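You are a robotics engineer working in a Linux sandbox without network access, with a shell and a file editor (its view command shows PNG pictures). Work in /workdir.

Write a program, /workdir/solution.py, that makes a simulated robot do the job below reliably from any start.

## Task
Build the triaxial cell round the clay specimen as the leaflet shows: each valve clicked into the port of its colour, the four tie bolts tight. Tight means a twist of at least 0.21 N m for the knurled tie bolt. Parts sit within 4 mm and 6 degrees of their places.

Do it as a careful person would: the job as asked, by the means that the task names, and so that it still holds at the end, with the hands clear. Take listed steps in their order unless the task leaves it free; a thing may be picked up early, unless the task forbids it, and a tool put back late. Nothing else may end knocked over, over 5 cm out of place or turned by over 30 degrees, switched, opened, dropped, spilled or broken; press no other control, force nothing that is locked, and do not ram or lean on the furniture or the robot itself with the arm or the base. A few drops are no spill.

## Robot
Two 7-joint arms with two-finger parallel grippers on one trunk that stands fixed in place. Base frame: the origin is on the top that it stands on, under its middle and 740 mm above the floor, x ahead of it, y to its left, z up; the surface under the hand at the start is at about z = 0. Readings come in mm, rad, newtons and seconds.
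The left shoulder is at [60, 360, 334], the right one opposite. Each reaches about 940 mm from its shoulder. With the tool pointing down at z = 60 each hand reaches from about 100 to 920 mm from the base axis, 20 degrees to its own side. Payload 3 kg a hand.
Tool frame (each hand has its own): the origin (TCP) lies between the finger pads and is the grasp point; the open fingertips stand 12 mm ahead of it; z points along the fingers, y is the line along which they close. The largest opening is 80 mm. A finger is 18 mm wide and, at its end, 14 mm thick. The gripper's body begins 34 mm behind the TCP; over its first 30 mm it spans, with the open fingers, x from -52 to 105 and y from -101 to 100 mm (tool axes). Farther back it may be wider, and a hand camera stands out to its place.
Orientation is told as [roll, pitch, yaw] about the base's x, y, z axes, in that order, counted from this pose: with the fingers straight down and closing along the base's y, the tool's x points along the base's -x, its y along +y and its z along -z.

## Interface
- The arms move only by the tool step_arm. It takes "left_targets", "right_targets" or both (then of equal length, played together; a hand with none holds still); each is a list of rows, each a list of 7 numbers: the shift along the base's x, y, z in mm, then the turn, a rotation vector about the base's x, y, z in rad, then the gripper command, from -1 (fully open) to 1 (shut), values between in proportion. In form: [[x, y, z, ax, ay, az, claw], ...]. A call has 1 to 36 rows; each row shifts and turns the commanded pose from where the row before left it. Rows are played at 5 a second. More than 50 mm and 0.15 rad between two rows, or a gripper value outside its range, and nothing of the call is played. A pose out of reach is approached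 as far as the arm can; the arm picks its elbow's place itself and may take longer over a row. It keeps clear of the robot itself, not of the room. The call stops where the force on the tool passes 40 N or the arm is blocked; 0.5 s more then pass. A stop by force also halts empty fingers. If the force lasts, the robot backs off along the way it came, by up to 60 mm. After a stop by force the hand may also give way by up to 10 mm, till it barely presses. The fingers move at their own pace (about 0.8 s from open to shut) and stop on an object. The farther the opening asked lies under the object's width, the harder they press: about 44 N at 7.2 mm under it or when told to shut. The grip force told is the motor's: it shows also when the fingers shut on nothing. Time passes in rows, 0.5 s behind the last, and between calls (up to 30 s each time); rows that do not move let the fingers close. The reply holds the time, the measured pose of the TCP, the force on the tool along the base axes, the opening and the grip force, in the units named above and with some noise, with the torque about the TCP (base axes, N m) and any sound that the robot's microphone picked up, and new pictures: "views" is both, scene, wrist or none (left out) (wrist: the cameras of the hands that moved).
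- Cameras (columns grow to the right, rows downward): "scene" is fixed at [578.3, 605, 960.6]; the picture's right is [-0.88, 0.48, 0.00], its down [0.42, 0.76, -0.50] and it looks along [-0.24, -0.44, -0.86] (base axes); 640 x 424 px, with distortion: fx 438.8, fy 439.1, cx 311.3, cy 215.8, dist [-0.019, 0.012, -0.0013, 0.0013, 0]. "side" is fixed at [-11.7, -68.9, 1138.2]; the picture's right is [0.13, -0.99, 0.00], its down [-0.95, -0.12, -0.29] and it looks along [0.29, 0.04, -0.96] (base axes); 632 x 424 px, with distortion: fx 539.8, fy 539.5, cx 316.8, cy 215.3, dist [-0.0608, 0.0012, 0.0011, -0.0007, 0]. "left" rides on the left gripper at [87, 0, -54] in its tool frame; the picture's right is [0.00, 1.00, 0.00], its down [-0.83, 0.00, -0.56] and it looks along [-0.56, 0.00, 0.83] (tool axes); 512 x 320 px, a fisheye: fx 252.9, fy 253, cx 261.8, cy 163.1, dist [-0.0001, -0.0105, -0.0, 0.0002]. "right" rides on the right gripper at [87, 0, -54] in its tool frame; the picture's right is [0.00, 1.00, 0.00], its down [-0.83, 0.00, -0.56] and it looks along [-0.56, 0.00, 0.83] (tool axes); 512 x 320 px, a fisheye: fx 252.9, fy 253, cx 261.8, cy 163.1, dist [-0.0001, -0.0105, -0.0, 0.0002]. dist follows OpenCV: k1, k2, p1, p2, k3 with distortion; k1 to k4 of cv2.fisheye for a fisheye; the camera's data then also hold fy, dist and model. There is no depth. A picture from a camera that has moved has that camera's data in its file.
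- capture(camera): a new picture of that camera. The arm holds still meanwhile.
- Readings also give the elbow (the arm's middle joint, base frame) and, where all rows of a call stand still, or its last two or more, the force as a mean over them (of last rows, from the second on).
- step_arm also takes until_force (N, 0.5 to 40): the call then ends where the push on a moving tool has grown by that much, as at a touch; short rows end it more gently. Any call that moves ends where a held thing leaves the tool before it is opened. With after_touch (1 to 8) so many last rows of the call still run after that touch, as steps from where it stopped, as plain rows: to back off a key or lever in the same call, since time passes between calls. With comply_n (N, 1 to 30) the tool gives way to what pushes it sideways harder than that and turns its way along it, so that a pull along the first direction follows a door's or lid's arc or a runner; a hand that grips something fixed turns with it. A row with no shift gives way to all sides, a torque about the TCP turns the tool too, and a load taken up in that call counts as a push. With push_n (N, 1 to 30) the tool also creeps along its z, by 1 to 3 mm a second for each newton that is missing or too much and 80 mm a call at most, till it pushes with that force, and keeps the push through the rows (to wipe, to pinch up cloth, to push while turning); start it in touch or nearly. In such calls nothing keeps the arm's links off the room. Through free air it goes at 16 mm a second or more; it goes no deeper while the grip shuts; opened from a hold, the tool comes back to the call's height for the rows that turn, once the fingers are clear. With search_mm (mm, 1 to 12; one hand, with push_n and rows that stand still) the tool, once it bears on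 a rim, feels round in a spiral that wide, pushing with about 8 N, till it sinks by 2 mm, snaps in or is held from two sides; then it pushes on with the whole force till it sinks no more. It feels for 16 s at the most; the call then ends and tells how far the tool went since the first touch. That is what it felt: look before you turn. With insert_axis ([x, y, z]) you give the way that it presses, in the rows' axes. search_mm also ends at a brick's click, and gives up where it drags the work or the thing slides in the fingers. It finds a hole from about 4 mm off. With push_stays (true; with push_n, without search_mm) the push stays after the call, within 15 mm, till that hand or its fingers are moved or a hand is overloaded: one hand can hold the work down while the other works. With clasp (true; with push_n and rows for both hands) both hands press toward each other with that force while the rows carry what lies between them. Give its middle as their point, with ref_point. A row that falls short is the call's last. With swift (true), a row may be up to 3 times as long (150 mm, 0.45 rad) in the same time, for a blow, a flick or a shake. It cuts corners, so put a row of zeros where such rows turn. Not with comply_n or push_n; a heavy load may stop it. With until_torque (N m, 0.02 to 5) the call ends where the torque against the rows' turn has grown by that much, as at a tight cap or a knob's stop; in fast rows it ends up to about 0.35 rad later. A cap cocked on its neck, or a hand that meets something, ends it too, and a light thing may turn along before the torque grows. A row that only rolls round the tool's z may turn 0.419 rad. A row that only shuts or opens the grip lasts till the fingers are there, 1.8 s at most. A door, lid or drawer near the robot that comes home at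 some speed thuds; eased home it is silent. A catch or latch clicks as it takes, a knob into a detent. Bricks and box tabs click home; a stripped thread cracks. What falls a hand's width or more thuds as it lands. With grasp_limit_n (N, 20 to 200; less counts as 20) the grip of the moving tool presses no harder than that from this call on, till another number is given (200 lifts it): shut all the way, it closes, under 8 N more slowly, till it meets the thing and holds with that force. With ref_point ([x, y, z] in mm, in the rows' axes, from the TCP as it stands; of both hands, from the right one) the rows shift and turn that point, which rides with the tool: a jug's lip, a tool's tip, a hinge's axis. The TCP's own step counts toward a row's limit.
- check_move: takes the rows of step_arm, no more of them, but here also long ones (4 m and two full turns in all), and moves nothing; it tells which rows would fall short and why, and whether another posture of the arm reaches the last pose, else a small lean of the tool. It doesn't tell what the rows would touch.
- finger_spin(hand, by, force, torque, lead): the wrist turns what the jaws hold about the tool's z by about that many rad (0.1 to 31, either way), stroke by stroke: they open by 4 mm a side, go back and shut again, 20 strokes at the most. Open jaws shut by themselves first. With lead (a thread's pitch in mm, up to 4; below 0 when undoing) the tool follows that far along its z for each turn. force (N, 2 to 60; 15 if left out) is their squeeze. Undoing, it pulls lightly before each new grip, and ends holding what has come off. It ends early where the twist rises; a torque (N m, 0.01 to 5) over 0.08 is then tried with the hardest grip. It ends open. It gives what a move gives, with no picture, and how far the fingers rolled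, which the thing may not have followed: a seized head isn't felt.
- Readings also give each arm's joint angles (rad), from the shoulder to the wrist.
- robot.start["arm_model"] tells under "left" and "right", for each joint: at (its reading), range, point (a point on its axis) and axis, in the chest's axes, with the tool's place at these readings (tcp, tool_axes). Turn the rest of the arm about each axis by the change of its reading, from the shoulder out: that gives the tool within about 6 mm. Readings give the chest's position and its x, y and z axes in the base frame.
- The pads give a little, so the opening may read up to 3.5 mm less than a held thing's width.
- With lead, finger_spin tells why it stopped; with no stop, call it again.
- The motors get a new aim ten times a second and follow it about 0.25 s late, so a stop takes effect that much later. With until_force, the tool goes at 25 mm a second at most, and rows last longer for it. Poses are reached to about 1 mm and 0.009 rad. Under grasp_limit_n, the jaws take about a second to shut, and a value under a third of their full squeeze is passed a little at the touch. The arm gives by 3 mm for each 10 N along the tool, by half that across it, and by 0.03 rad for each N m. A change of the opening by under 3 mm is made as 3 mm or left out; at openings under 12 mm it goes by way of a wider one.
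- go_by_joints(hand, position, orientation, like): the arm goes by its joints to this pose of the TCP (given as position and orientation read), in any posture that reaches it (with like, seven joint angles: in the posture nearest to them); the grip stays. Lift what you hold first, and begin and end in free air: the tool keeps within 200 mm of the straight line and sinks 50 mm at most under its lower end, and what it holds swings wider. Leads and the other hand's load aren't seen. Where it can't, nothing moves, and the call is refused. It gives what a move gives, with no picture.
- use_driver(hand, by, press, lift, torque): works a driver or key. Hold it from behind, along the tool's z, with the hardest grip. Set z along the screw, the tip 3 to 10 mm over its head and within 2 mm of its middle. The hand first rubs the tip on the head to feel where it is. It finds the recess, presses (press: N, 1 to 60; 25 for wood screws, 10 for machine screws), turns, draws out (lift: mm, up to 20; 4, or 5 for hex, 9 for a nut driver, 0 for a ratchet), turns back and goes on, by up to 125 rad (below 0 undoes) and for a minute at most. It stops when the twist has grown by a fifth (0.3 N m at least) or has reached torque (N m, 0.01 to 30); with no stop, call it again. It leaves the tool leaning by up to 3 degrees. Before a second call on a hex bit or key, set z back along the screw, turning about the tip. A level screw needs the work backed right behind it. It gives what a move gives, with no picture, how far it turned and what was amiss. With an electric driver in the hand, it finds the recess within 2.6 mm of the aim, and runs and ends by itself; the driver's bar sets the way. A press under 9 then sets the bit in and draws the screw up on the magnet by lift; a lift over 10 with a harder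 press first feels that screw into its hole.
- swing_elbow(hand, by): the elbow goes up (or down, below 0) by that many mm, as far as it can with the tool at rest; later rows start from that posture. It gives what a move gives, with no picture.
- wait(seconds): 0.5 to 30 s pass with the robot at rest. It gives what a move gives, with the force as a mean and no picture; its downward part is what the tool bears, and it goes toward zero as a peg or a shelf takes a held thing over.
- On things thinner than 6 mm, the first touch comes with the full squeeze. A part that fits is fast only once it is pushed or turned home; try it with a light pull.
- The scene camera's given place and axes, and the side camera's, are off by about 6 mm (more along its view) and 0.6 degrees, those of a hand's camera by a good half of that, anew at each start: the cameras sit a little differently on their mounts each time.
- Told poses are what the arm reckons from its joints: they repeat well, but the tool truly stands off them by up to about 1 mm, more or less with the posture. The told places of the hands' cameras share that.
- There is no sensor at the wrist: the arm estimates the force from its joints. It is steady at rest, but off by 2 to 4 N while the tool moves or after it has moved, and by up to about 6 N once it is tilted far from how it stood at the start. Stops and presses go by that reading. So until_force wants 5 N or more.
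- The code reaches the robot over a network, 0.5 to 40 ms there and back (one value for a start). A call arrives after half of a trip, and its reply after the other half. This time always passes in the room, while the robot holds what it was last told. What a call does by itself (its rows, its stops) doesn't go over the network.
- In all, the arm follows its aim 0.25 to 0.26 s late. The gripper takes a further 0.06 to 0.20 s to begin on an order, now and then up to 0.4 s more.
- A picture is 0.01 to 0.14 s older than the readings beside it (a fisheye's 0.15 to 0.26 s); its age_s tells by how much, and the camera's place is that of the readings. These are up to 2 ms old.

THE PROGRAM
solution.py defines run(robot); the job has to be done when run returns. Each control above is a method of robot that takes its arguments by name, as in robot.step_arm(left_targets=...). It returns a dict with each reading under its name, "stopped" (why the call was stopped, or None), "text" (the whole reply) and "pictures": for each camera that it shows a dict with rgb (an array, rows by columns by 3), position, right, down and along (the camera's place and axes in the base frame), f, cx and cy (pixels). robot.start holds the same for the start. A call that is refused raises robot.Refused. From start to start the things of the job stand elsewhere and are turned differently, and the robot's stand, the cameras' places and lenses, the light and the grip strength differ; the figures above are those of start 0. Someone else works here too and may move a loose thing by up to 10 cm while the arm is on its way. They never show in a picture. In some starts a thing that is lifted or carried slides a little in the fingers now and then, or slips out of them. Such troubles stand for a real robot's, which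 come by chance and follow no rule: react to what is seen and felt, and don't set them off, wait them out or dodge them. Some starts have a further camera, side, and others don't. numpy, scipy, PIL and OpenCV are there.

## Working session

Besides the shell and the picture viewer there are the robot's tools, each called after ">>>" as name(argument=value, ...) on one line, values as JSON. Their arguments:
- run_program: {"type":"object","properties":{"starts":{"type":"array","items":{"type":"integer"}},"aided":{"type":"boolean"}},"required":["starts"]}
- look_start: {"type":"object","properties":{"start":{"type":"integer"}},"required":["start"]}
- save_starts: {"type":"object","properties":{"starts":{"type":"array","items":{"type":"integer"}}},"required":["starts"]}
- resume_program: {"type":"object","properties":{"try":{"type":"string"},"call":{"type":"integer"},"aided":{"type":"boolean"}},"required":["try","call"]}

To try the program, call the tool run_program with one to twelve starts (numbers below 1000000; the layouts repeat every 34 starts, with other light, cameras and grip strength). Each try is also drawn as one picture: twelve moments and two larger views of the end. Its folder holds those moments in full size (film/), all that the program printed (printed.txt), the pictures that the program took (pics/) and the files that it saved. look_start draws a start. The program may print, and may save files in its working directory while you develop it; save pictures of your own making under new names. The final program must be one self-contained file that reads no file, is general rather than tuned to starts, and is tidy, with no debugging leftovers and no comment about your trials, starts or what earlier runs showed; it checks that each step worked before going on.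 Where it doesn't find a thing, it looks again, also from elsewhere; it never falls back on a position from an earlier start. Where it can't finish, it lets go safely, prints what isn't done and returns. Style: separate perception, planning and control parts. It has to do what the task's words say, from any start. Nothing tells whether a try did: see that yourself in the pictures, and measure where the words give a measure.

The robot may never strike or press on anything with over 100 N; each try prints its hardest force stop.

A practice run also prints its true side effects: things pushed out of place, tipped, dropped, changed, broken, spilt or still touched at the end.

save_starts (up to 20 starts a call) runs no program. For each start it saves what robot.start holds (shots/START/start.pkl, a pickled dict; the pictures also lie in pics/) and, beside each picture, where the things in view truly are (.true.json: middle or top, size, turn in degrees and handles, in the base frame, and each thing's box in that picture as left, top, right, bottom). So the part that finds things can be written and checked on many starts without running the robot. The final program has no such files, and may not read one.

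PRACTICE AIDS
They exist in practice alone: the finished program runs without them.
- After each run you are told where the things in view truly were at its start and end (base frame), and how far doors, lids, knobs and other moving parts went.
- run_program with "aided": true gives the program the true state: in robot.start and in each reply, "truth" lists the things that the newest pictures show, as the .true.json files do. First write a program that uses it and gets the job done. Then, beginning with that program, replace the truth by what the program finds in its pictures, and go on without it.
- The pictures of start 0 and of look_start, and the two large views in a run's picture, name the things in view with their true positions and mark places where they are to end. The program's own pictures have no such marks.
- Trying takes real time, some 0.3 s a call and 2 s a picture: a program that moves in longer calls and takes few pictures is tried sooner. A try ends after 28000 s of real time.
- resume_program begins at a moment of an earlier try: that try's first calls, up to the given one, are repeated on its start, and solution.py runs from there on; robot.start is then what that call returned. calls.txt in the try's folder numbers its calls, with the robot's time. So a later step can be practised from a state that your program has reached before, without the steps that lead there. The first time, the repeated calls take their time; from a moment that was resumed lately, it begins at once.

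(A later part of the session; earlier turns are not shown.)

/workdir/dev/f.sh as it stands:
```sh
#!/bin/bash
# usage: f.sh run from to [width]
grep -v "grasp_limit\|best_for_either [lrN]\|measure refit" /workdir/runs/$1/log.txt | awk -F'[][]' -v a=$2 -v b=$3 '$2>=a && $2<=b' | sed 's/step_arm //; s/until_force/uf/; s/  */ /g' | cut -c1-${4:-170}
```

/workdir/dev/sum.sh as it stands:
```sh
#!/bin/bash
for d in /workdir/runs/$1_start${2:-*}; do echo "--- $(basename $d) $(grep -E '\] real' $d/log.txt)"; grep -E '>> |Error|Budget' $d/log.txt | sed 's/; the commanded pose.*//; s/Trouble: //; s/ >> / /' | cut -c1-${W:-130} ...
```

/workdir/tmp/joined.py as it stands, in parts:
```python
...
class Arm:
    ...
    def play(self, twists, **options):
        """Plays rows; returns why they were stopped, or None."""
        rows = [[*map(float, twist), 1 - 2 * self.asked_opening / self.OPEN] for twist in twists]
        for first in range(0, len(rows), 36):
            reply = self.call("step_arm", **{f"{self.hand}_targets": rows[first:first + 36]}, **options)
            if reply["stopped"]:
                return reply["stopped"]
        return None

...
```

```bash
cd /workdir; dev/sum.sh 045; dev/f.sh 045_start24 800 1100 150 | grep -v "around\|lower short" | head -90
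```

```text
--- 045_start24 [1665.0] real 1013 cpu 36
[1118.6] the bolt 2 does not catch its thread.
[1304.8] the bolt 3 does not catch its thread.
[1427.2] the bolt 3 does not catch its thread.
[1472.1] the left hand was stopped: stopped in row 1 (left hand): the force on the tool passed its limit at 46 N (the readings are
[1535.8] the right hand was stopped: stopped in row 4 (right hand): the held thing left the tool
[1599.4] the right hand was stopped: stopped in row 4 (right hand): the held thing left the tool
[1665.0] the right hand was stopped: stopped in row 4 (right hand): the held thing left the tool
[ 816.9] == insert_bolt bolt 1
[ 825.4] reach_for bolt 1 grasps left cost 0.9 own 0.0 park -0.5 able ['left', 'right']
[ 828.5] {'uf': 9} L p=[364.7, -253.1, 189.9] F=[0.1, 0.4, 0.9] Tz=-0.06 w=43.6 g=0.0 
[ 837.5] held bolt 1 #1 q0.75 n117 moved [-0.06 0.3 -0.09 -0. -0. 0. ] err [ 1.6 -0.6 -0.3] tilt 0.2/0 before err [ 1.5 -0.3 -0.4] tilt 0.2/0
[ 842.4] held bolt 1 #2 q0.85 n117 moved [-0.06 -0.03 -0.11 0.03 0. 0. ] err [ 1.3 -0.4 0.2] tilt 0.2/0 before err [ 1.4 -0.4 0.1] tilt 0.2/0
[ 846.4] {'uf': 7} L p=[284.6, 101.3, 362.8] F=[0.5, 1.3, 0.8] Tz=-0.03 w=27.7 g=41.9 @ 12 (left hand): touch
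[ 847.1] gauge 0.9 held [ 0.07 0.27 184.31]
[ 851.7] {'uf': 6.0} L p=[293.8, 95.8, 354.0] F=[1.3, 0.3, -0.7] Tz=0.03 w=27.7 g=41.9 
[ 851.7] dab in at [ 0.7 -0.12 -0. ]
[ 852.7] droop #3 -1.80 end [292.1 97. 169.7] truly [([292.0, 96.0], 170.5)]
[ 855.3] {'uf': 10} L p=[293.7, 96.5, 307.1] F=[0.1, 0.5, 0.2] Tz=0.0 w=27.7 g=42.1 
[ 857.8] {'uf': 10} L p=[292.4, 96.2, 259.7] F=[1.1, 0.1, -0.9] Tz=-0.09 w=27.7 g=42.2 
[ 860.3] {'uf': 10} L p=[292.2, 97.4, 213.7] F=[0.5, 1.1, -1.2] Tz=0.0 w=27.7 g=42.3 
[ 865.3] droop #4 2.90 end [290.9 98. 24.1] truly [([293.0, 102.0], 22.5)]
[ 870.3] starts_thread False L p=[292.4, 97.4, 206.3] F=[0.6, 0.8, -2.1] Tz=-0.13 w=27.3 g=42.1
[ 875.4] droop #5 3.10 end [290.9 97.5 24.4] truly [([293.0, 99.0], 22.5)]
[ 880.6] starts_thread False L p=[292.9, 97.6, 207.2] F=[-0.4, 1.1, -1.3] Tz=-0.1 w=27.2 g=42.5
[ 887.6] droop #6 3.00 end [290.7 97.7 24.2] truly [([291.0, 99.0], 22.5)]
[ 893.2] starts_thread False L p=[292.4, 97.4, 206.2] F=[0.7, 0.1, -1.2] Tz=-0.11 w=27.0 g=41.4
[ 899.1] droop #7 2.90 end [292. 98.1 24.1] truly [([291.0, 99.0], 22.5)]
[ 904.5] starts_thread False L p=[292.1, 96.7, 207.3] F=[-0.2, 0.4, -2.0] Tz=-0.15 w=27.0 g=42.3
[ 911.5] droop #8 4.10 end [290.7 97.1 24.3] truly [([292.0, 98.0], 22.5)]
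[ 916.8] starts_thread False L p=[291.8, 97.1, 205.7] F=[0.4, 0.5, -1.5] Tz=-0.04 w=27.0 g=42.0
[ 922.3] droop #9 3.30 end [289.9 97.6 24. ] truly [([291.0, 98.0], 22.5)]
[ 927.5] starts_thread False L p=[292.6, 96.9, 205.7] F=[0.9, 1.0, -1.8] Tz=-0.07 w=27.2 g=42.2
[ 933.3] droop #10 2.60 end [290.8 97.9 23.9] truly [([291.0, 98.0], 22.5)]
[ 938.4] starts_thread False L p=[292.6, 96.5, 207.1] F=[-0.3, 0.7, -2.0] Tz=-0.06 w=27.2 g=42.5
[ 945.4] droop #11 2.50 end [291.6 98.3 23.8] truly [([292.0, 98.0], 22.5)]
[ 950.4] starts_thread False L p=[292.5, 97.4, 207.5] F=[0.8, 1.5, -1.3] Tz=-0.19 w=27.0 g=42.4
[ 956.2] droop #12 2.30 end [292. 96.9 24. ] truly [([292.0, 98.0], 22.5)]
[ 961.2] starts_thread False L p=[292.2, 97.5, 207.6] F=[0.7, 1.7, -2.2] Tz=-0.21 w=27.2 g=41.9
[ 967.7] droop #13 2.90 end [290.9 97.2 23.9] truly [([291.0, 98.0], 22.5)]
[ 972.7] starts_thread False L p=[291.8, 97.7, 206.4] F=[0.7, 0.7, -2.1] Tz=-0.06 w=27.0 g=42.2
[ 978.5] droop #14 4.30 end [290.8 97.8 24.3] truly [([292.0, 99.0], 19.5)]
[ 983.5] starts_thread True L p=[291.6, 99.4, 202.0] F=[-1.1, 6.5, -5.6] Tz=-0.01 w=27.0 g=41.7
[ 986.4] == insert_bolt bolt 2
[ 998.8] reach_for bolt 2 grasps right cost 0.4 own 0.0 park -0.5 able ['right']
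[1001.9] {'uf': 9} R p=[412.7, -258.4, 189.2] F=[1.4, 1.2, -1.1] Tz=-0.13 w=41.7 g=0.0 
[1015.4] held bolt 2 #16 q0.61 n117 moved [ 0. -0.48 -0.01 0.16 0. 0. ] err [-0.4 -0.5 0.5] tilt 0.1/0 before err [-0.4 -0.7 0.5] tilt 0.2/0
[1018.1] held bolt 2 #17 q0.62 n117 moved [-0. -0.29 -0.01 0.1 0. 0. ] err [ 0.3 -0.5 -0.3] tilt 0.5/0 before err [ 0.3 -0.6 -0.3] tilt 0.4/0
[1022.0] {'uf': 7} R p=[203.8, 168.3, 363.4] F=[1.1, -0.1, -0.4] Tz=0.04 w=27.7 g=42.4 @ 12 (right hand): touch
[1022.7] gauge 0.7 held [ -1.1 -0.77 184.91]
[1027.3] {'uf': 6.0} R p=[195.9, 175.6, 354.1] F=[1.4, 1.3, -1.2] Tz=0.02 w=27.7 g=42.4 
[1027.3] dab in at [ 0.24 0.95 -0. ]
[1028.3] droop #18 -1.80 end [195. 176.4 169.4] truly [([195.0, 176.0], 170.5)]
[1030.9] {'uf': 10} R p=[196.1, 175.6, 307.5] F=[0.1, 0.6, -1.9] Tz=-0.07 w=27.7 g=42.3 
[1033.4] {'uf': 10} R p=[195.5, 175.5, 260.5] F=[0.5, 1.0, -1.3] Tz=0.11 w=27.7 g=42.4 
[1035.9] {'uf': 10} R p=[195.4, 176.1, 214.4] F=[0.2, 0.3, -1.3] Tz=0.12 w=27.7 g=42.6 
[1040.2] droop #19 -0.80 end [194.6 177. 23.8] truly [([193.0, 172.0], 22.5)]
[1045.9] droop #20 -3.10 end [193.5 177.8 23.8] truly [([193.0, 174.0], 22.5)]
[1053.7] droop #21 -2.90 end [192.3 176.1 24.7] truly [([192.0, 174.0], 22.5)]
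[1061.3] droop #22 -0.30 end [195.9 176.7 24.7] truly [([193.0, 174.0], 22.5)]
[1068.5] droop #23 -3.80 end [194.4 177.9 24. ] truly [([193.0, 175.0], 22.5)]
[1076.2] droop #24 -1.20 end [194.7 175.4 24.7] truly [([193.0, 175.0], 22.5)]
[1082.0] droop #25 0.90 end [191.9 178.6 23.9] truly [([193.0, 177.0], 22.5)]
[1089.3] droop #26 0.40 end [196.3 180.4 24.1] truly [([194.0, 177.0], 22.5)]
[1094.6] droop #27 0.70 end [196.7 178. 24.4] truly [([193.0, 174.0], 19.5)]
```

```bash
cd /workdir; for r in 040 041 042 043 044; do echo "== $r: $(grep -c EXP runs/${r}_start24/log.txt)"; sed -n '/^def T(arm)/,$p' runs/${r}_start24/solution.py | grep -E "mode ?==|mode=" | cut -c1-190; grep EXP runs/${r}_start24/log.txt | grep -E "LIMIT|\[-?[0-9]+,-?[0-9]+\]" | cut -c1-100 | head -14; done; diff tmp/src_038/k_steps.py src/k_steps.py | grep '^<' | cut -c3-
```

```text
== 040: 37
== 041: 120
        mode='ABC'[k%3]
        if mode=='A': off=rng.uniform(1.2,3.6)*heading(rng.uniform(0,6.28))
        if mode=='A': st=arm.shift(vec(arm.way_to(trial.shifted(-3.9*up),pivot),0,0,0),8,until_force=6)
        if mode=='B': st=arm.shift(vec(arm.way_to(trial.shifted(-3.9*up),pivot),0,0,0),2.5,until_force=5)
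        if mode=='C': st=arm.shift(vec(arm.way_to(trial.shifted(-2.0*up),pivot),0,0,0),8)
== 042: 110
        mode='AB'[k%2]
        if mode=='A': off=rng.uniform(2.0,4.2)*heading(rng.uniform(0,6.28))
        if mode=='A': st=arm.shift(vec(arm.way_to(trial.shifted(-3.9*up),pivot),0,0,0),8,until_force=6)
        if mode=='B': st=arm.shift(vec(arm.way_to(trial.shifted(-3.9*up),pivot),0,0,0),2.5,until_force=5)
== 043: 19
== 044: 17
        mode='AB'[k%2]
        if mode=='A': off=rng.uniform(0,2.0)*heading(rng.uniform(0,6.28))
        if mode=='A': st=arm.shift(vec(arm.way_to(trial.shifted(-3.9*up),pivot),0,0,0),8,until_force=6)
        if mode=='B': st=arm.shift(vec(arm.way_to(trial.shifted(-3.9*up),pivot),0,0,0),2.5,until_force=5)
[ 861.5] EXP A 1.0,-0.1 z-3.4 s0  base[0,-1] spec[1,-1]
[ 869.1] EXP B 0.9,1.0 z-3.1 s0  spec[-1,-1]
        held = Pose.tool([0, grip.offset, grip.height]).inverse()
        self.able = [arm for arm in self.arms if self.setting_plan(arm, name, held, seat, depth)] or self.arms
    def dab(self, arm, tool, sink, pivot=0.0):
        At the tool pose the end is thought to be level with the opening's rim.  Once in, it sinks
        freely by sink.  With a pivot, the load is not shifted but swung about a point that far up it.
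        end, up = tool(arm.held.p), tool.R @ arm.held.axis
        axes = np.array([np.cross(tool.R[:, 1], up), tool.R[:, 1], up])
        spread = vec(0.7 + norm(arm.held.p) / 250, 1.2 if pivot else 0.7) * (1 + self.attempt / 3)
        rim, touches = -0.5, []
            offset = likeliest_spot([t[:2] for t in touches if t[2] > rim - sink / 2], spread) @ axes[:2]
            trial = swung(tool, end + pivot * up, end, offset) if pivot else tool.shifted(offset)
            above = trial.shifted((rim + (3 if touches else 4.5)) * up)
            if pivot:
                arm.glide(above, 40)
            arm.settle(above, 0.5, pivot)
            self.lower(arm, trial.shifted((rim - sink - 1) * up), along=pivot)
    def gauge(self, arm, tool, doubt, along=0.0):
        more = self.lower(arm, tool, 7, beyond=doubt, along=along) + 0.5
    def catch_thread(self, arm, tool):
        """Feels for the base's hole with a bolt that runs through the plate, and gives it a first turn.
        At the tool pose its end is thought to be at the hole's mouth.
        end, up, pivot = tool(arm.held.p), tool.R @ arm.held.axis, PLATE_TOP - 5 - DECK
        beside = swung(tool, end + pivot * up, end, 3.5 * tool.R[:, 1])
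        tool = tool.shifted(self.gauge(arm, beside, 7, pivot) * up)
        self.dab(arm, tool, DECK - THREAD_START - 0.3, pivot)
        arm.shift(vec(-up, 0, 0, 0), 10)
        arm.roll(FIRST_TURN, 0.3)
        """Feeds a bolt through the plate and starts it in its thread, which a light pull proves."""
        up = tool.R @ arm.held.axis
        try:
            self.catch_thread(arm, tool.shifted((DECK - THREAD_START) * up))
        except Trouble as trouble:
            print(f"Trouble: {trouble}.")
        if not arm.is_held_down():
            arm.glide(tool.shifted(10 * up), 20)
            raise Trouble(f"the {name} has not caught its thread")
```

```bash
cd /workdir; for r in 040 041 042 043 044; do echo "== $r"; grep EXP runs/${r}_start24/log.txt | cut -c1-90 | sed 's/\[ *[0-9.]*\] EXP//' | tr '\n' ';' | cut -c1-900; echo; done; echo; grep -n "limit" runs/03[6-9]_start*/log.txt | grep "passed its limit" | grep -v Trouble | sed 's/runs.//; s/.log.txt//; s/step_arm//; s/(the readings.*//; s/the force on the tool passed its//' | cut -c1-190
```

```text
== 040
 before L p=[294.1, 97.4, 215.4] F=[-0.8, 1.2, -0.1] Tz=-0.01 w=27.2 g=41.8 ba; dabbed L p=[293.4, 98.9, 204.2] F=[3.0, 3.9, -1.4] Tz=0.05 w=27.0 g=42.2 base; dabbed L p=[293.4, 97.3, 204.2] F=[1.3, 1.0, 2.0] Tz=-0.05 w=27.6 g=42.4 base; dabbed L p=[294.1, 97.9, 203.4] F=[0.6, 0.6, -1.0] Tz=0.07 w=27.6 g=41.8 base;    opened L p=[294.1, 97.8, 203.5] F=[0.3, 0.7, -0.2] Tz=0.06 w=37.4 g=0.0 ba; aside 1.5 0 L p=[293.7, 98.3, 203.4] F=[-7.0, 5.1, 3.0] Tz=0.03 w=27.3 g=42.0;    opened L p=[293.7, 98.4, 203.4] F=[0.3, 0.7, -0.8] Tz=0.01 w=38.4 g=0.1 ba; aside 1.5 1.57 L p=[293.9, 98.4, 204.0] F=[-1.1, -0.6, 1.8] Tz=-0.11 w=26.9 g;    opened L p=[293.9, 98.4, 204.0] F=[1.4, 1.4, -0.6] Tz=-0.1 w=38.0 g=0.2 ba; aside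 1.5 3.14 L p=[294.4, 98.6, 202.8] F=[7.1, 2.1, -0.3] Tz=-0.06 w=27.2 g=;    opened L p=[294.4, 98.6, 202.7] F=[1.0, 1.3, -0.4] Tz=-0.04 w=38.2 g=0.1 b; aside 1.5 4.71 L p=[294.7, 98.

== 041
 A [ 2.3 -0.8] end [ 2.6 -0.4 -3.1] [-1.3  1.1 -1.8] touch {'spec': array([ 0.; B [ 2.3 -0.8] end [ 3.6  0.8 -2.7] [-1.6  3.7  1.8] touch ; C [ 2.3 -0.8] end [ 2.5  0.2 -2.6] [ 1.8 -1.8 -6.7]  {'spec': array([ 0., -1.; A [ 1.5 -0.5] end [ 2.1 -0.3 -2.1] [ 1.2  1.1 -1.7] touch {'base': array([ 0.; B [ 1.5 -0.5] end [ 1.8  0.1 -1.6] [-1.3  0.2 -2.9] touch ; C [ 1.5 -0.5] end [1.9 0.3 7.8] [-19.2  11.4  10.5]  {'spec': array([ 1., -1.; A [-1.7  0.9] end [0.4 0.3 4.5] [-3.8  3.1 -3. ] touch ; B [-1.7  0.9] end [0.6 0.3 4.5] [-2.7  2.6 -5. ] touch ; C [-1.7  0.9] end [2.2 0.1 4.5] [15.1  9.7 10.9]  ; A [-2.7  1.7] end [-1.   0.2  4.4] [-1.2  2.6 -1.2] touch {'base': array([ 0.; B [-2.7  1.7] end [-1.   0.3  4.4] [ 2.3 -4.1 -1.8] touch ; C [-2.7  1.7] end [-0.7  0.5  4.4] [ 3.6 -1.1 12.7]  ; A [2.5 0.4] end [3.8 0.9 4.4] [-0.2  0.3  0.2] touch ; B [2.5 0.4] end [4.8 0.3 4.4] [ 1.  -0.3 -3.1] t

== 042
 A r3.1 z-0.6 s0 tz27.5  ; B r3.1 z-0.4 s0 tz27.5  ; A r2.3 z-3.5 s0 tz28.5  base[0,-1,0] ston0[0,-1,-1] spec[0,-1,-1]; B r2.3 z-3.3 s0 tz28.5  ; A r2.7 z-0.4 s0 tz27.5  ; B r2.7 z-0.5 s0 tz27.5  ; A r3.8 z-0.1 s0 tz28.5  ; B r3.8 z-0.2 s0 tz27.5  ; A r3.2 z-0.4 s0 tz28.5  ; B r3.2 z-2.8 s0 tz28.5  ; A r3.7 z0.1 s0 tz27.5  ; B r3.7 z0.0 s0 tz27.5  ; A r2.7 z0.1 s0 tz28.5  ; B r2.7 z-0.1 s0 tz27.5  ; A r2.7 z0.1 s0 tz27.5  ; B r2.7 z-0.1 s0 tz27.5  ; A r2.3 z0.1 s0 tz27.5  ; B r2.3 z0.0 s0 tz27.5  ; A r2.4 z0.0 s0 tz27.5  ; B r2.4 z-0.1 s0 tz27.5  ; A r3.7 z0.1 s0 tz27.5  ; B r3.7 z0.1 s0 tz27.5  ; A r3.1 z-2.9 s0 tz28.5  base[0,0,-1]; B r3.1 z-2.9 s0 tz28.5  ; A r4.1 z0.1 s0 tz27.5  ; B r4.1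 z0.2 s0 tz27.5  ; A r3.2 z0.1 s0 tz27.5  ; B r3.2 z0.2 s0 tz28.5  ; A r2.4 z-2.8 s0 tz28.5  ston0[-1,-1,0]; B r2.4 z-2.8 s0 tz27.5  base[-1,0,0]; A r3.1 z-2.5 s0 tz27.5  base[1,-1,0]; B r3.1 z-2.1 s0

== 043
 no turn (np.float64(4.899999999999977), np.float64(-0.9)); 0 1.2 F 10.3 rise 0.1 F -0.2 back: rise 0.1 more: 3.5 [291.0, 100.0, 118.0] -; 1 0.4 F -1.4 rise 5.2 F -1.9  [292.0, 98.0, 115.0] -23.0; 1 1.2 F 4.7 rise 0.0 F -2.8 back: rise 2.5 [292.0, 98.0, 115.0] -21.0; 2.5 0.4 F 11.1 rise 0.0 F 0.5 back: rise 1.3 more: 3.9 [292.0, 98.0, 115.0] 1; 2.5 0.8 F 7.0 rise 0.0 F -4.2 back: rise 3.9 [294.0, 101.0, 118.0] 19.0; 2.5 1.2 F 29.5 rise -0.1 F 18.1 back: rise 0.2 more: 3.6 [293.0, 98.0, 115.0]; 0 1.2 F 1.4 rise 0.0 F -10.2 back: rise 2.4 [291.0, 100.0, 118.0] 0.0; 1 0.4 F 26.5 rise 0.3 F 15.2 back: rise 0.3 more: 3.9 [292.0, 99.0, 118.0] 48; 1 1.2 F 0.7 rise 3.5 F -2.0  [292.0, 99.0, 118.0] -21.0; 2.5 0.4 F 14.1 rise 0.0 F 0.5 back: rise 4.0 [292.0, 100.0, 115.0] -59.0; 2.5 0.8 F 5.6 rise 2.1 F -1.3  [292.0, 97.0, 118.0] -105.0; 2.5 1.2 F 5.8 rise 1.6 F 0.6 back: rise 4.2 [292.0, 99.0, 11

== 044
 A 1.0,-0.1 z-3.4 s0  base[0,-1] spec[1,-1]; B 0.9,1.0 z-3.1 s0  spec[-1,-1]; A 1.9,1.0 z-2.7 s0  ; B 1.7,1.3 z-2.4 s0  ; A 2.4,-1.9 z0.4 s0  ; B -0.2,-0.8 z0.5 s0  ; A 0.1,0.5 z-2.3 s0  ; B 0.6,0.2 z-2.1 s0  ; A 0.3,-0.1 z-1.9 s0  ; B 0.5,-0.1 z-1.9 s0  ; A 0.4,-0.0 z-1.6 s0  ; B 1.1,1.4 z-1.2 s0  ; A 0.4,-0.4 z-1.1 s0  ; B 0.2,-0.6 z-0.8 s0  ; A -0.9,-0.0 z-0.6 s0  ; B 0.4,-0.9 z-0.5 s0  ; A -1.9,-1.3 z5.6 s7  ;


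036_start22:450:[1039.6]      {'until_force': 6.0} L p=[395.4, 172.7, 204.3] F=[-3.8, 3.5, -2.0] Tz=0.2 w=27.0 g=34.4 @ 6 (left hand):  limit at 40 N 
036_start26:480:[1188.4]      {} L p=[397.0, 7.1, 201.8] F=[1.3, -4.7, -11.9] Tz=0.19 w=26.9 g=44.1 @ 1 (left hand):  limit at 45 N 
036_start29:906:[ 911.1]      {'until_force': 6.0} L p=[255.9, -0.3, 204.7] F=[-0.5, 0.6, -3.0] Tz=0.14 w=28.1 g=43.0 head pan, tilt: [-0.148, 1.1] | | @ 6 (left hand):  limit at 40 N 
038_start24:339:[1059.7]      {'until_force': 7} L p=[204.7, 85.1, 205.4] F=[1.4, 0.2, -1.6] Tz=-0.05 w=27.7 g=42.4 @ 7 (left hand):  limit at 40 N 
038_start24:428:[1483.6]      {'grasp_limit_n': 200} R p=[193.9, 172.4, 197.4] F=[0.1, 2.7, -3.1] Tz=-0.17 w=26.7 g=41.9 @ 1 (right hand):  limit at 40 N 
038_start25:318:[ 994.6]      {'until_force': 7} R p=[333.9, -89.1, 204.4] F=[1.5, 0.0, -0.1] Tz=0.02 w=27.7 g=41.5 @ 8 (right hand):  limit at 40 N 
038_start7:313:[1047.3]      {} R p=[485.0, 133.6, 206.8] F=[2.3, -1.1, 1.8] Tz=0.11 w=27.5 g=43.8 @ 1 (right hand):  limit at 71 N 
```

```bash
cd /workdir; cat dev/t_stack.py | head -30; cd dev; python3 t_stack.py '03[678]_*' 2>&1 | cut -c1-210 | tail -24
```

```text
import pickle,sys,glob,numpy as np
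np.set_printoptions(precision=1,suppress=True)
d=glob.glob('/workdir/runs/'+sys.argv[1])[0]
S=pickle.load(open(d+'/shots.pkl','rb'))
last=None
for i,s in enumerate(S):
    T=s['truth'] or []
    b=[t for t in T if t['name']=='cell base']
    if not b: continue
    b=b[0]; y=np.radians(b['yaw']); ax=np.array(b['centre'][:2])+24*np.array([-np.sin(y),np.cos(y)])
    row=[]
    for t in T:
        if t['name'] in('porous stone','clay specimen','specimen top cap','clear chamber','top plate','loading piston') and np.hypot(*(t['centre'][:2]-ax))<12:
            row.append(f"{t['name'].split()[-1][:4]} {t['centre'][:2]-ax} z{t['centre'][2]:.1f} t{t['tilt']}")
    if row: print(i,s['state']['clock'],b['centre'][:2],b['yaw'],' | '.join(row))
59 547.5 [287.0, 152.0] 4.0 ston [-0.3  0.1] z82.0 t1
60 551.7 [287.0, 152.0] 4.0 ston [ 1.7 -1.9] z55.0 t0
61 557.8 [287.0, 152.0] 4.0 ston [ 1.7 -0.9] z82.0 t0
62 560.5 [287.0, 152.0] 4.0 ston [ 1.7 -1.9] z55.0 t0
63 566.8 [287.0, 152.0] 4.0 ston [ 1.7 -0.9] z82.0 t0
64 570.2 [287.0, 152.0] 4.0 ston [ 1.7 -0.9] z54.0 t0
65 576.3 [287.0, 152.0] 4.0 ston [ 1.7 -0.9] z82.0 t0
66 578.2 [287.0, 152.0] 4.0 ston [0.7 0.1] z55.0 t0
67 584.3 [287.0, 152.0] 4.0 ston [ 1.7 -0.9] z81.0 t0
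68 588.4 [287.0, 152.0] 4.0 ston [ 0.7 -0.9] z55.0 t0
```

```bash
cd /workdir; dev/f.sh 038_start7 1030 1062 170; dev/f.sh 036_start26 1178 1190 170; dev/f.sh 038_start25 985 1000;  dev/f.sh 045_start24 1100 1700 170 | grep -v "around\|lower short\|held bolt\|{'uf" | cut -c1-130 | head -70
```

```text
[1033.9] {'uf': 6.0} R p=[485.2, 132.0, 202.9] F=[1.1, -0.1, -1.0] Tz=0.1 w=27.9 g=44.6 @ 4 (right hand): touch
[1033.9] lower short 3.2 end off [ 0.1 -0.6 3.2] end [483.2 131.1 21.3]
[1038.7] {'uf': 6.0} R p=[485.0, 132.7, 204.7] F=[1.2, 0.1, -0.2] Tz=0.03 w=27.7 g=44.2 @ 3 (right hand): touch
[1038.7] lower short 5.0 end off [ 0.1 -0.5 5. ] end [482.8 131.8 23.1]
[1041.6] {'uf': 6.0} R p=[484.5, 133.0, 203.9] F=[1.4, -0.9, 1.3] Tz=-0.05 w=27.7 g=44.2 @ 4 (right hand): touch
[1041.6] lower short 2.6 end off [ 0.1 -0.2 2.6] end [484.3 131.6 22.3]
[1045.7] {'uf': 6.0} R p=[485.2, 133.0, 204.1] F=[2.5, 0.0, 4.9] Tz=-0.01 w=27.5 g=43.9 
[1045.7] lower short 2.8 end off [0.3 1.2 2.8] end [483.3 134.1 22.5]
[1047.3] {} R p=[485.0, 133.6, 206.8] F=[2.3, -1.1, 1.8] Tz=0.11 w=27.5 g=43.8 @ 1 (right hand): the force on the tool passed its limit at 71 N (the readings are from aft
[1047.3] >> Trouble: the right hand was stopped: stopped in row 1 (right hand): the force on the tool passed its limit at 71 N (the readings are from after the stop); the
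[1049.0] {'uf': 6.0} R p=[485.1, 132.6, 216.4] F=[2.1, -1.2, -0.7] Tz=0.05 w=27.5 g=44.3 
[1049.0] is_held_down False
[1049.8] >> Trouble: the bolt 2 has not caught its thread.
[1049.8] == recover
[1054.7] == insert_bolt bolt 2
[1058.2] held bolt 2 #105 q0.67 n117 moved [ 0. 3.21 -0. -0.79 -0. -0. ] err [179. 390. 213.] tilt 0.9/0 before err [179. 391.8 213. ] tilt 0.1/0
[1058.2] around plate #105 q0.73 n188 moved [ 0.4 -0. 0. ] err [-0.2 0.4 0. ] tilt 0.0/0 yaw -0.6
[1061.7] held bolt 2 #106 q0.73 n117 moved [ 0. 0.93 0.01 -0.33 -0. -0. ] err [179.7 389.7 186.7] tilt 0.4/0 before err [179.7 390.1 186.8] tilt 0.7/0
[1061.7] around plate #106 q0.70 n195 moved [-0.2 -0.2 0. ] err [-0.4 0.2 0. ] tilt 0.0/0 yaw -0.7
[1179.0] {'uf': 10} L p=[395.9, 7.3, 260.6] F=[-0.9, 1.5, 0.5] Tz=0.19 w=27.6 g=43.6 
[1179.0] lower short 0.7 end off [-0.5 0.4 0.7] end [396.5 7.6 76.6]
[1181.5] {'uf': 10} L p=[396.0, 7.2, 213.2] F=[-1.7, 1.2, 1.2] Tz=0.24 w=27.6 g=44.1 
[1181.5] lower short -0.1 end off [-0.4 0.3 -0.1] end [396.8 7.3 29.2]
[1184.5] {'uf': 7} L p=[395.6, 7.5, 202.1] F=[2.0, -5.3, -0.7] Tz=0.19 w=27.1 g=43.4 @ 9 (left hand): touch
[1184.5] lower short -3.9 end off [-0.6 1.5 -3.9] end [399. 6. 18.1]
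[1185.3] gauge -3.4 held [ 53.44 2.24 172.52]
[1188.4] {} L p=[397.0, 7.1, 201.8] F=[1.3, -4.7, -11.9] Tz=0.19 w=26.9 g=44.1 @ 1 (left hand): the force on the tool passed its limit at 45 N (the readings are from afte
[1188.4] >> Trouble: the left hand was stopped: stopped in row 1 (left hand): the force on the tool passed its limit at 45 N (the readings are from after the stop); the c
[1189.5] {'uf': 6.0} L p=[396.9, 7.1, 201.8] F=[-2.4, 0.5, -4.0] Tz=0.21 w=26.9 g=43.6 @ 3 (left hand): touch
[1189.5] is_held_down True
[ 986.9] {'uf': 10} R p=[332.8, -89.2, 306.2] F=[2.7, 0.9, 0.5] Tz=0.16 w=28.0 g=42.3 
[ 986.9] lower short 0.2 end off [0.2 0. 0.2] end [334.3 -89.7 122.6]
[ 989.4] {'uf': 10} R p=[332.9, -89.1, 258.6] F=[1.1, -0.5, 1.2] Tz=0.11 w=28.0 g=41.7 
[ 989.4] lower short -0.9 end off [-0. 0.2 -0.9] end [334.4 -89.6 75. ]
[ 991.9] {'uf': 10} R p=[333.5, -89.6, 213.2] F=[1.9, 0.3, 1.2] Tz=0.12 w=28.0 g=41.4 
[ 991.9] lower short 0.3 end off [ 0.3 -0.2 0.3] end [335. -90.1 29.6]
[ 994.6] {'uf': 7} R p=[333.9, -89.1, 204.4] F=[1.5, 0.0, -0.1] Tz=0.02 w=27.7 g=41.5 @ 8 (right hand): the force on the tool passed its limit at 40 N (the readings are f
[ 994.6] lower short -1.2 end off [ 0.6 0.7 -1.2] end [336.2 -85.9 20.8]
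[ 995.3] gauge -0.7 held [ -0.64 0.41 182.91]
[ 998.5] {'uf': 6.0} R p=[334.9, -89.1, 203.9] F=[3.2, 0.0, 1.0] Tz=0.03 w=27.5 g=42.1 @ 6 (right hand): touch
[ 998.5] lower short 2.9 end off [2.4 2. 2.9] end [337.2 -88. 21. ]
[1102.2] droop #28 0.60 end [194.8 180.1 25.3] truly [([194.0, 176.0], 22.5)]
[1109.5] droop #29 -2.00 end [190.6 176. 23.8] truly [([193.0, 176.0], 22.5)]
[1115.3] droop #30 -1.00 end [196.1 175.3 24.4] truly [([195.0, 176.0], 22.5)]
[1118.6] >> Trouble: the bolt 2 does not catch its thread.
[1118.6] == recover
[1123.5] == insert_bolt bolt 2
[1133.5] gauge 2.9 held [ -1.33 -0.57 187.81]
[1138.0] dab in at [ 0.15 0.28 -0. ]
[1139.0] droop #33 -3.00 end [193.9 175.7 169.8] truly [([194.0, 175.0], 170.5)]
[1150.1] droop #34 3.10 end [193.7 176.6 23.9] truly [([194.0, 176.0], 19.5)]
[1155.1] starts_thread True R p=[194.2, 175.2, 205.4] F=[2.1, -1.6, -6.0] Tz=-0.02 w=27.0 g=42.0
[1157.8] == insert_bolt bolt 3
[1174.9] reach_for bolt 3 grasps left cost 1.0 own 0.0 park -0.5 able ['left', 'right']
[1200.7] gauge 0.9 held [ -0.69 0.75 184.41]
[1203.9] dab in at [-0.07 -0.19 -0. ]
[1204.9] droop #38 -0.30 end [280.6 186.3 170. ] truly [([281.0, 185.0], 170.5)]
[1217.3] droop #39 -3.30 end [278.7 186.7 24.4] truly [([281.0, 186.0], 22.5)]
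[1224.7] droop #40 -7.00 end [280.2 188.1 24. ] truly [([281.0, 187.0], 19.5)]
[1232.4] droop #41 -7.00 end [280.5 186.9 25. ] truly [([282.0, 187.0], 19.5)]
[1240.0] droop #42 -7.00 end [279.6 184.9 25.1] truly [([281.0, 186.0], 19.5)]
[1247.7] droop #43 -7.00 end [278.4 188.4 25. ] truly [([281.0, 187.0], 19.5)]
[1255.5] droop #44 -7.00 end [277.4 186.8 25. ] truly [([281.0, 186.0], 19.5)]
[1263.4] droop #45 -7.00 end [281.2 189.2 24.9] truly [([282.0, 187.0], 19.5)]
[1271.2] droop #46 -7.00 end [281.7 185.7 24.9] truly [([281.0, 186.0], 19.5)]
[1279.3] droop #47 -7.00 end [278.8 182.7 24.8] truly [([282.0, 187.0], 19.5)]
[1287.3] droop #48 -7.00 end [276.2 184.3 24.8] truly [([282.0, 187.0], 19.5)]
[1295.1] droop #49 -0.40 end [280.5 191.5 24.4] truly [([282.0, 186.0], 19.5)]
[1301.3] droop #50 -7.00 end [283.5 188.2 24. ] truly [([281.0, 186.0], 19.5)]
[1304.8] >> Trouble: the bolt 3 does not catch its thread.
[1304.8] == recover
[1309.7] == insert_bolt bolt 3
[1321.8] gauge 5.8 held [ -0.88 0.37 190.21]
[1326.5] dab in at [ 0.25 -0.09 -0. ]
[1327.5] droop #53 -1.50 end [281.5 184.5 169.7] truly [([283.0, 185.0], 170.5)]
[1338.6] droop #54 -7.00 end [280.9 185.2 24.3] truly [([281.0, 187.0], 19.5)]
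[1346.6] droop #55 -7.00 end [279.1 185.6 24.3] truly [([283.0, 186.0], 19.5)]
[1354.2] droop #56 -7.00 end [281.5 184.1 24.5] truly [([283.0, 186.0], 19.5)]
[1362.0] droop #57 -7.00 end [282.8 186.5 24.9] truly [([283.0, 186.0], 19.5)]
[1369.7] droop #58 -7.00 end [280.1 181.6 25. ] truly [([283.0, 186.0], 19.5)]
[1377.5] droop #59 -7.00 end [281.3 187. 24.8] truly [([283.0, 186.0], 19.5)]
[1385.1] droop #60 -7.00 end [279.1 184.5 25. ] truly [([283.0, 186.0], 19.5)]
[1392.7] droop #61 -7.00 end [279.7 187.2 24.9] truly [([283.0, 186.0], 19.5)]
[1400.7] droop #62 -7.00 end [278.9 183.2 24.8] truly [([283.0, 186.0], 19.5)]
[1408.3] droop #63 -7.00 end [282.1 183.6 24.6] truly [([283.0, 186.0], 19.5)]
[1415.9] droop #64 -7.00 end [281.1 188.3 25. ] truly [([283.0, 186.0], 19.5)]
[1423.9] droop #65 -7.00 end [277.7 185.5 24.8] truly [([283.0, 186.0], 19.5)]
[1427.2] >> Trouble: the bolt 3 does not catch its thread.
[1427.2] == recover
[1432.1] == insert_bolt bolt 3
[1442.9] gauge 6.3 held [ -0.86 -0.5 196.51]
[1446.8] dab in at [-0.26 -0.08 0. ]
[1447.8] droop #68 -3.60 end [283.7 184.8 169.1] truly [([285.0, 186.0], 169.5)]
[1458.8] droop #69 -3.60 end [282.4 186.6 23.9] truly [([283.0, 186.0], 19.5)]
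[1466.6] droop #70 -7.00 end [282.9 186.1 23.8] truly [([285.0, 186.0], 19.5)]
[1472.1] {} L p=[284.0, 184.5, 223.1] F=[0.4, 0.5, 0.0] Tz=0.01 w=0.0 g=29.3 @ 1 (left hand): the force on the tool passed its lim
[1472.1] >> Trouble: the left hand was stopped: stopped in row 1 (left hand): the force on the tool passed its limit at 46 N (the 
[1472.1] == recover
[1478.2] == seek bolt 3
[1493.4] find bolt 3 [284.91 185.09 6. ] err [ -0.1 -0.9 -13.5] tilt 0.0/0
[1511.0] find bolt 3 [248.12 141.03 28. ] err [-36.9 -45. 8.5] tilt 0.0/0
[1511.0] == insert_bolt bolt 3
[1525.5] find bolt 3 [279.17 176.43 28. ] err [-5.8 -9.6 8.5] tilt 0.0/0
[1529.8] reach_for bolt 3 grasps right cost 0.2 own 0.0 park -0.5 able ['left', 'right']
[1535.8] {} R p=[279.1, 180.1, 261.9] F=[-0.1, 0.1, -2.6] Tz=-0.39 w=0.0 g=32.4 @ 4 (right hand): the held thing left the tool; th
[1535.8] >> Trouble: the right hand was stopped: stopped in row 4 (right hand): the held thing left the tool; the commanded pose i
[1535.8] == recover
[1539.8] == seek bolt 3
[1559.1] find bolt 3 [252.51 136.14 28. ] err [-41.5 38.1 9.5] tilt 0.0/0
[1575.5] find bolt 3 [283.32 181.63 28. ] err [-1.7 -3.4 8.5] tilt 0.0/0
[1575.5] == insert_bolt bolt 3
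```

```bash
cd /workdir; cat src/d4_stock.py; cat src/c_parts.py; sed -n 1,164p src/d3_find.py
```

```text
# Larger things come first, so that what they cover is not taken for a smaller one.
STOCK = ["leaflet", "base", "plate", "tray", "bolt rack", "valve stand", "ring", "stone 1", "stone 2", "specimen",
         *BOLTS, *VALVES, "chamber", "anvil", "cap"]
FLAT_THINGS = ["base", "plate", "tray", "valve stand", "bolt rack"]
TABLE_MIDDLE, TABLE_REACH = vec(330, 0, 0), (390, 700)


def nearest_rest(name, pose):
    """The way of resting that is most like that pose."""
    return min(look_of(name).rests[::-1], key=lambda rest: abs(rest.pose.axis[2] - pose.axis[2]))


def resting_as(name, pose):
    """The way of resting that is most like that pose, at its height."""
    rest = nearest_rest(name, pose)
    return rest._replace(pose=Pose(vec(rest.pose.p[:2], pose.p[2]), rest.pose.R))


def hiding_places(name, things, centre, reach):
    """Trials for a part that may have fallen over, and may lie on top of a flat thing."""
    rests = look_of(name).rests
    trials = [(rest, centre, reach) for rest in rests]
    for flat in FLAT_THINGS:
        if flat in things and flat != name and norm((things[flat].p - centre)[:2]) < np.max(reach) + 120:
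            top = SHAPES[flat][0].at(things[flat])
            extent = np.abs(top.pose.R) @ top.half
            trials += [(rest._replace(pose=rest.pose.shifted((top.pose.p + extent) * EZ)), top.pose.p, extent[:2])
                       for rest in rests]
    return trials


def find(views, name, things, trials, ruled_out=()):
    """Searches the pictures for a part by trials (rest, centre, reach); returns its pose or None."""
    look = look_of(name)
    taken = [*ruled_out, *(pose.p for other, pose in things.items() if other != name and look_of(other) is look)]
    best, most = None, look.least
    for rest, middle, extent in trials:
        for score, pose in search(views, rest, middle, extent, count=4):
            if score + 1 > 2 * most and all(norm(pose.p - p) > 15 for p in taken):
                fit = measure(views, name, pose)
                merit = (score + fit.quality * min(fit.seen / 40, 1)) / 2
                if merit > most:
                    best, most = fit.pose, merit
    return best and measure_around(views, name, best).pose


def right_way_up(views, name, pose):
    """Tells by the hole in one face of a short part whether it stands upright or on its head; returns that pose."""
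    (radius, on_top), size = STUBBY[name], TURNED[name][0][2]
    top = pose(size / 2 * EZ) + size / 2 * EZ
    shows = clue_values(views, edge_clue([(radius, 0)], spacing=3), top[None], np.eye(3)[None])[0] > 0.4
    return Pose(top - size * EZ) if shows == on_top else Pose(top, turn(EY * np.pi))


def settled(name, pose):
    """The rest on the table that a part comes to when it is let go at that pose."""
    rest = nearest_rest(name, pose).pose
    middle = SHAPES[kind_of(name)][0].pose.p
    yaw = bearing(pose.axis) if abs(rest.axis[2]) < 0.8 else pose.yaw - rest.yaw
    turned = Pose.flat([0, 0, 0], yaw) * rest
    return turned.shifted((pose(middle) - turned(middle)) * [1, 1, 0])


def take_stock(views):
    """The poses of all things that the pictures of the table show."""
    things = {}
    for name in STOCK:
        pose = find(views, name, things, [(look_of(name).rests[0], TABLE_MIDDLE, TABLE_REACH)])
        if pose:
            things[name] = pose
            views = [view.behind(solids_of({name: pose})) for view in views]
    bolts = [things[name].p for name in BOLTS if name in things]
    if "bolt rack" in things and bolts:
        holes = things["bolt rack"](RACK_HOLES)
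        things["piston"] = LOOKS["piston"].rests[0].pose.shifted(holes[cdist(holes, bolts).min(1).argmax()])
    return things


# ============================================================================
# The parts.  Each has its origin in the middle of its underside and z upward.
# ============================================================================

COLOURS = ("red", "blue", "green", "yellow")
VALVES = [f"valve {colour}" for colour in COLOURS]
BOLTS = [f"bolt {number}" for number in (1, 2, 3, 4)]
DECK = 22.0
SPIGOT_TOP = 33.0
PEDESTAL_TOP = 44.0
PORTS = np.array([[x, -92.0, DECK] for x in (-57, -19, 19, 57)])
BOLT_HOLES = np.array([[x, y, 0.0] for x, y in ((-44, -44), (44, 44), (44, -44), (-44, 44))])
PLATE_FACE = 18.0
RACK_HOLES = np.array([[x, 0.0, 0.0] for x in (-100, -50, 0, 50, 100)])
LEAFLET_FACE = Pose(R=turn(-EY * 0.96))

# Round parts as (radius, bottom, top) sections.
TURNED = {
    "valve": [(4, 0, 12), (8, 12, 32), (10, 32, 47)],
    "ring": [(46.5, 0, 5)],
    "stone": [(19, 0, 6.4)],
    "specimen": [(19, 0, 76)],
    "cap": [(19, 0, 21)],
    "chamber": [(46, 0, 140)],
    "bolt": [(4, 0, 167), (14, 167, 191)],
    "piston": [(6, 0, 115)],
    "anvil": [(13, 0, 22)],
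}
# The short ones, with the radius of the hole in one of their faces, and whether that is the upper face.
STUBBY = {"cap": (8.85, True), "anvil": (7.0, False)}
SHAPES = {kind: [Solid.cylinder(*s) for s in sections] for kind, sections in TURNED.items()}
SHAPES.update({
    "base": [Solid.block((-75, 75), (-112, 64), (0, DECK)), Solid.cylinder(39, 0, SPIGOT_TOP),
             Solid.cylinder(19, 0, PEDESTAL_TOP)],
    "plate": [Solid.block((-57, 57), (-57, 57), (0, PLATE_FACE)), Solid.cylinder(16, 0, 46)],
    "tray": [Solid.block((-125, 125), (-50, 50), (0, 8))],
    "valve stand": [Solid.block((-90, 90), (-22, 22), (0, 22))],
    "bolt rack": [Solid.block((-125, 125), (-30, 30), (0, 50))],
    "unseen": [Solid.block((150, 900), (-800, 800), (0, 270))],
    "leaflet": [Solid.block((0, 310), (-212, 212), (-250, 0)).at(LEAFLET_FACE)],
})


def kind_of(name):
    """'valve red' is a valve and 'stone 2' a stone."""
    return name if name in SHAPES else name.split()[0]


def opaque(name):
    """The solids of a part that hide what is behind them."""
    return [] if name in ("ring", "chamber") else SHAPES[kind_of(name)]


def solids_of(things, without=()):
    return [s.at(pose) for name, pose in things.items() if name not in without for s in SHAPES[kind_of(name)]]


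# ============================================================================
# Perception: searching and measuring
# ============================================================================

def clue_values(views, clue, p, R):
    """How well a clue holds, from 0 to 1, for a part at positions p and rotations R."""
    name, points = clue[:2]
    places = points @ np.swapaxes(R, -1, -2) + p[:, None]
    middles = places.mean(1)
    worth = np.array([v.sees(middles) / norm(middles - v.camera.p) ** 7 for v in views])
    worth = worth / (worth.max(0) + 1e-40) if len(views) > 1 else np.ones((1, len(p)))
    total, weight = np.zeros(places.shape[:2]), np.full(places.shape[:2], 1e-3)
    for view, share in zip(views, worth):
        use = np.flatnonzero(share > 0.12)
        pixels = view.pixels(places[use])
        if name == "edge":
            dx, dy = np.moveaxis(unit(view.pixels(places[use] + clue[2] @ np.swapaxes(R[use], -1, -2)) - pixels), -1, 0)
            value = dot(view.sample(view.layer("grain"), pixels), np.stack([dy * dy - dx * dx, -2 * dx * dy], -1))
        else:
            value = view.sample(view.layer(name.split()[-1]), pixels)
            value = 1 - value if name.startswith("not") else value
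        seen = view.sees(places[use], pixels) * share[use, None]
        total[use] += value * seen
        weight[use] += seen
    counted = weight > 0.01
    return (total / weight).sum(1) / np.maximum(counted.sum(1), 0.6 * len(points))


def best_of(scores, count):
    """The indices of the best scores, with no leaning among those that are much alike."""
    return np.argsort(np.random.default_rng(0).uniform(0, 0.01, len(scores)) - scores)[:count]


def search(views, rest, centre, reach, count=3):
    """The likeliest poses of a part that rests so within reach (x, y) of centre, with their scores."""
    step = np.clip(1.7 * min(v.mm_per_pixel(centre) for v in views), 1.5, 3.0)
    p = grid(*(np.arange(c - r, c + r, step) for c, r in zip(centre, np.broadcast_to(reach, 2))), 0)
    R = np.broadcast_to(rest.pose.R, (len(p), 3, 3))
    if rest.swing:
        paint, points = rest.clues[0][:2]
        anchor = rest.pose(points[0] if paint != "edge" else points[len(points) // 4])
        paint = "edgy" if paint == "edge" else paint
        spots = p[clue_values(views, (paint, anchor[None] * EZ), p, np.broadcast_to(np.eye(3), R.shape)) > 0.4]
        spots = spots[::len(spots) // 12000 + 1]
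        size = max(norm(rest.pose(clue[1]) - anchor).max() for clue in rest.clues)
        yaws = turn(np.outer(np.arange(-rest.swing, rest.swing, np.clip(1.5 * step / size, 0.04, 0.15)), EZ))
        p = (spots[:, None] + yaws @ (rest.pose.p - anchor * vec(1, 1, 0))).reshape(-1, 3)
        R = np.tile(yaws @ rest.pose.R, (len(spots), 1, 1))
    else:
        p = p + rest.pose.p
    score = np.zeros(len(p))
    for clue, keep in zip(rest.clues, [20000, 8000] + [4000] * len(rest.clues)):
        for first in range(0, len(p), 20000):
            part = slice(first, first + 20000)
            score[part] += clue_values(views, clue, p[part], R[part]) / len(rest.clues)
        best = best_of(score, keep)
        p, R, score = p[best], R[best], score[best]
    found, best = [], np.argsort(-score)
    p, R, score = p[best], R[best], score[best]
    while len(p) and len(found) < count:
        found.append((score[0], Pose(p[0], R[0])))
        apart = norm(p - p[0]) > 12
        p, R, score = p[apart], R[apart], score[apart]
    return found


Matches = namedtuple("Matches", "view points normals pixels strength")
Measure = namedtuple("Measure", "pose quality seen")


def match_edges(view, name, pose, reach):
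    """The picture's edges that lie within reach pixels of the part's visible edges."""
    eye = pose.inverse()(view.camera.p)
    points, tangents = look_of(name).edges(eye, 3 * view.mm_per_pixel(pose.p))
    places = pose(points)
    pixels = view.pixels(places)
    along = view.pixels(pose(points + tangents)) - pixels
    normals = unit(along)[:, ::-1] * [1, -1]
    shown = view.sees(places, pixels + 2 * normals) & view.sees(places, pixels - 2 * normals)
    for solid in opaque(name):
        shown &= solid.first_hit(eye, points - eye, -0.5) > 1
    points, pixels, normals, along = points[shown], pixels[shown], normals[shown], unit(along[shown])
    offsets = np.arange(-reach - 1, reach + 1.1, 0.5)
    lines = pixels[:, None] + offsets[:, None] * normals[:, None]
    profile = sum(view.sample(view.layer("contrast"), lines + k * along[:, None]) for k in (-1, 0, 1)) / 3
    slope = norm(profile[:, 2:] - profile[:, :-2])
    before, at, after = slope[:, :-2], slope[:, 1:-1], slope[:, 2:]
    peaks = ((at >= before) & (at > after)) * np.sqrt(at) * np.exp(-(offsets[2:-2] / reach) ** 2)
    row, best = np.arange(len(points)), peaks.argmax(1)
    before, at, after = before[row, best], at[row, best], after[row, best]
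    shift = offsets[2:-2][best] + np.clip(0.25 * (after - before) / (2 * at - before - after + 1e-9), -0.25, 0.25)
    strength = ramp(at, 0.008, 0.04) * (peaks[row, best] > 0)
    return Matches(view, points, normals, pixels + shift[:, None] * normals, strength)


def misfit(matches, pose, camera=None):
    return dot(matches.view.pixels(pose(matches.points), camera) - matches.pixels, matches.normals)


def solve(residuals, strength, start, spread, scale):
    """Robust least squares for unknowns that are thought to lie within spread of nought."""
    x, free = start.copy(), np.flatnonzero(spread)
    for _ in range(4):
        r = residuals(x)
        J = np.stack([(residuals(x + 1e-4 * np.eye(len(x))[k]) - r) / 1e-4 for k in free], -1)
        weight = strength / (1 + (r / scale) ** 2) ** 2
        prior = 1 / spread[free] ** 2
        x[free] -= np.linalg.solve(J.T @ (J * weight[:, None]) + np.diag(prior), J.T @ (weight * r) + prior * x[free])
    return x


ON_TABLE = vec(20, 20, 0, 0, 0, 0.3)


def measure(views, name, guess, spread=ON_TABLE, frame=None, reach=4.0):
    """Fits a part's edges to the pictures.

    spread tells how far it may have shifted along and turned about the axes of frame.
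    The quality is the share of its visible edges that the pictures bear out.
    """
    frame = frame or Pose(guess.p)
    held = frame.inverse() * guess

    def posed(x):
        return frame * Pose(x[:3], turn(x[3:])) * held

    x = np.zeros(6)
    for window in [w for w in (9.0, 6.0, 4.0, 3.0, 2.0, 1.5) if w <= reach]:
        found = [match_edges(v, name, posed(x), window) for v in views]
        strength = np.concatenate([m.strength for m in found])
        if len(strength) < 8:
            return Measure(guess, 0.0, len(strength))
        x = solve(lambda x: np.concatenate([misfit(m, posed(x)) for m in found]), strength, x, spread, window / 2)
    off = np.concatenate([misfit(m, posed(x)) for m in found])
    return Measure(posed(x), np.mean(strength * ramp(np.abs(off), 1.4, 0.7)), len(off))


def measure_around(views, name, guess):
    """Measures a part that rests on the table, from several starts round the guess if need be."""
    best = measure(views, name, guess, reach=6)
    for shift in np.vstack([circle(4, 0, 6), circle(8, 0, 8)]):
        if best.quality > 0.65:
            break
        fit = measure(views, name, guess.shifted(shift), reach=6)
        if fit.quality > best.quality + 0.08:
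            best = fit
    return best


def measure_held(view, name, held):
    """A part's pose in the hand that took the picture, where it may have slid or swung."""
    tool = view.tool
    # How a long rod hangs does not show well, and is left to be felt.
    hangs = kind_of(name) in ("bolt", "piston") and held.axis[2] < -0.9
    turns = vec(0.003, 0 if hangs else 0.1, 0.1 if name == "plate" else 0.003)
    best = measure([view], name, tool * held, vec(0.15 if hangs else 1, 0.3, 0.15, turns), tool)
    doubtful = best.quality < look_of(name).least + 0.1 or norm(best.pose.p - tool(held.p)) > 2.5
    for x, z, swing in itertools.product((0, -4, 4), (0, 4, 8, 12, -4), (0, -0.15, 0.15)) if doubtful and not hangs else ():
        fit = measure([view], name, tool * Pose([x, 0, z], turn(EY * swing)) * held, vec(3, 0.3, 4, turns), tool, 6)
        if fit.quality > best.quality + 0.03 and fit.seen > 0.95 * best.seen:
            best = fit
    return best._replace(pose=tool.inverse() * best.pose)
```

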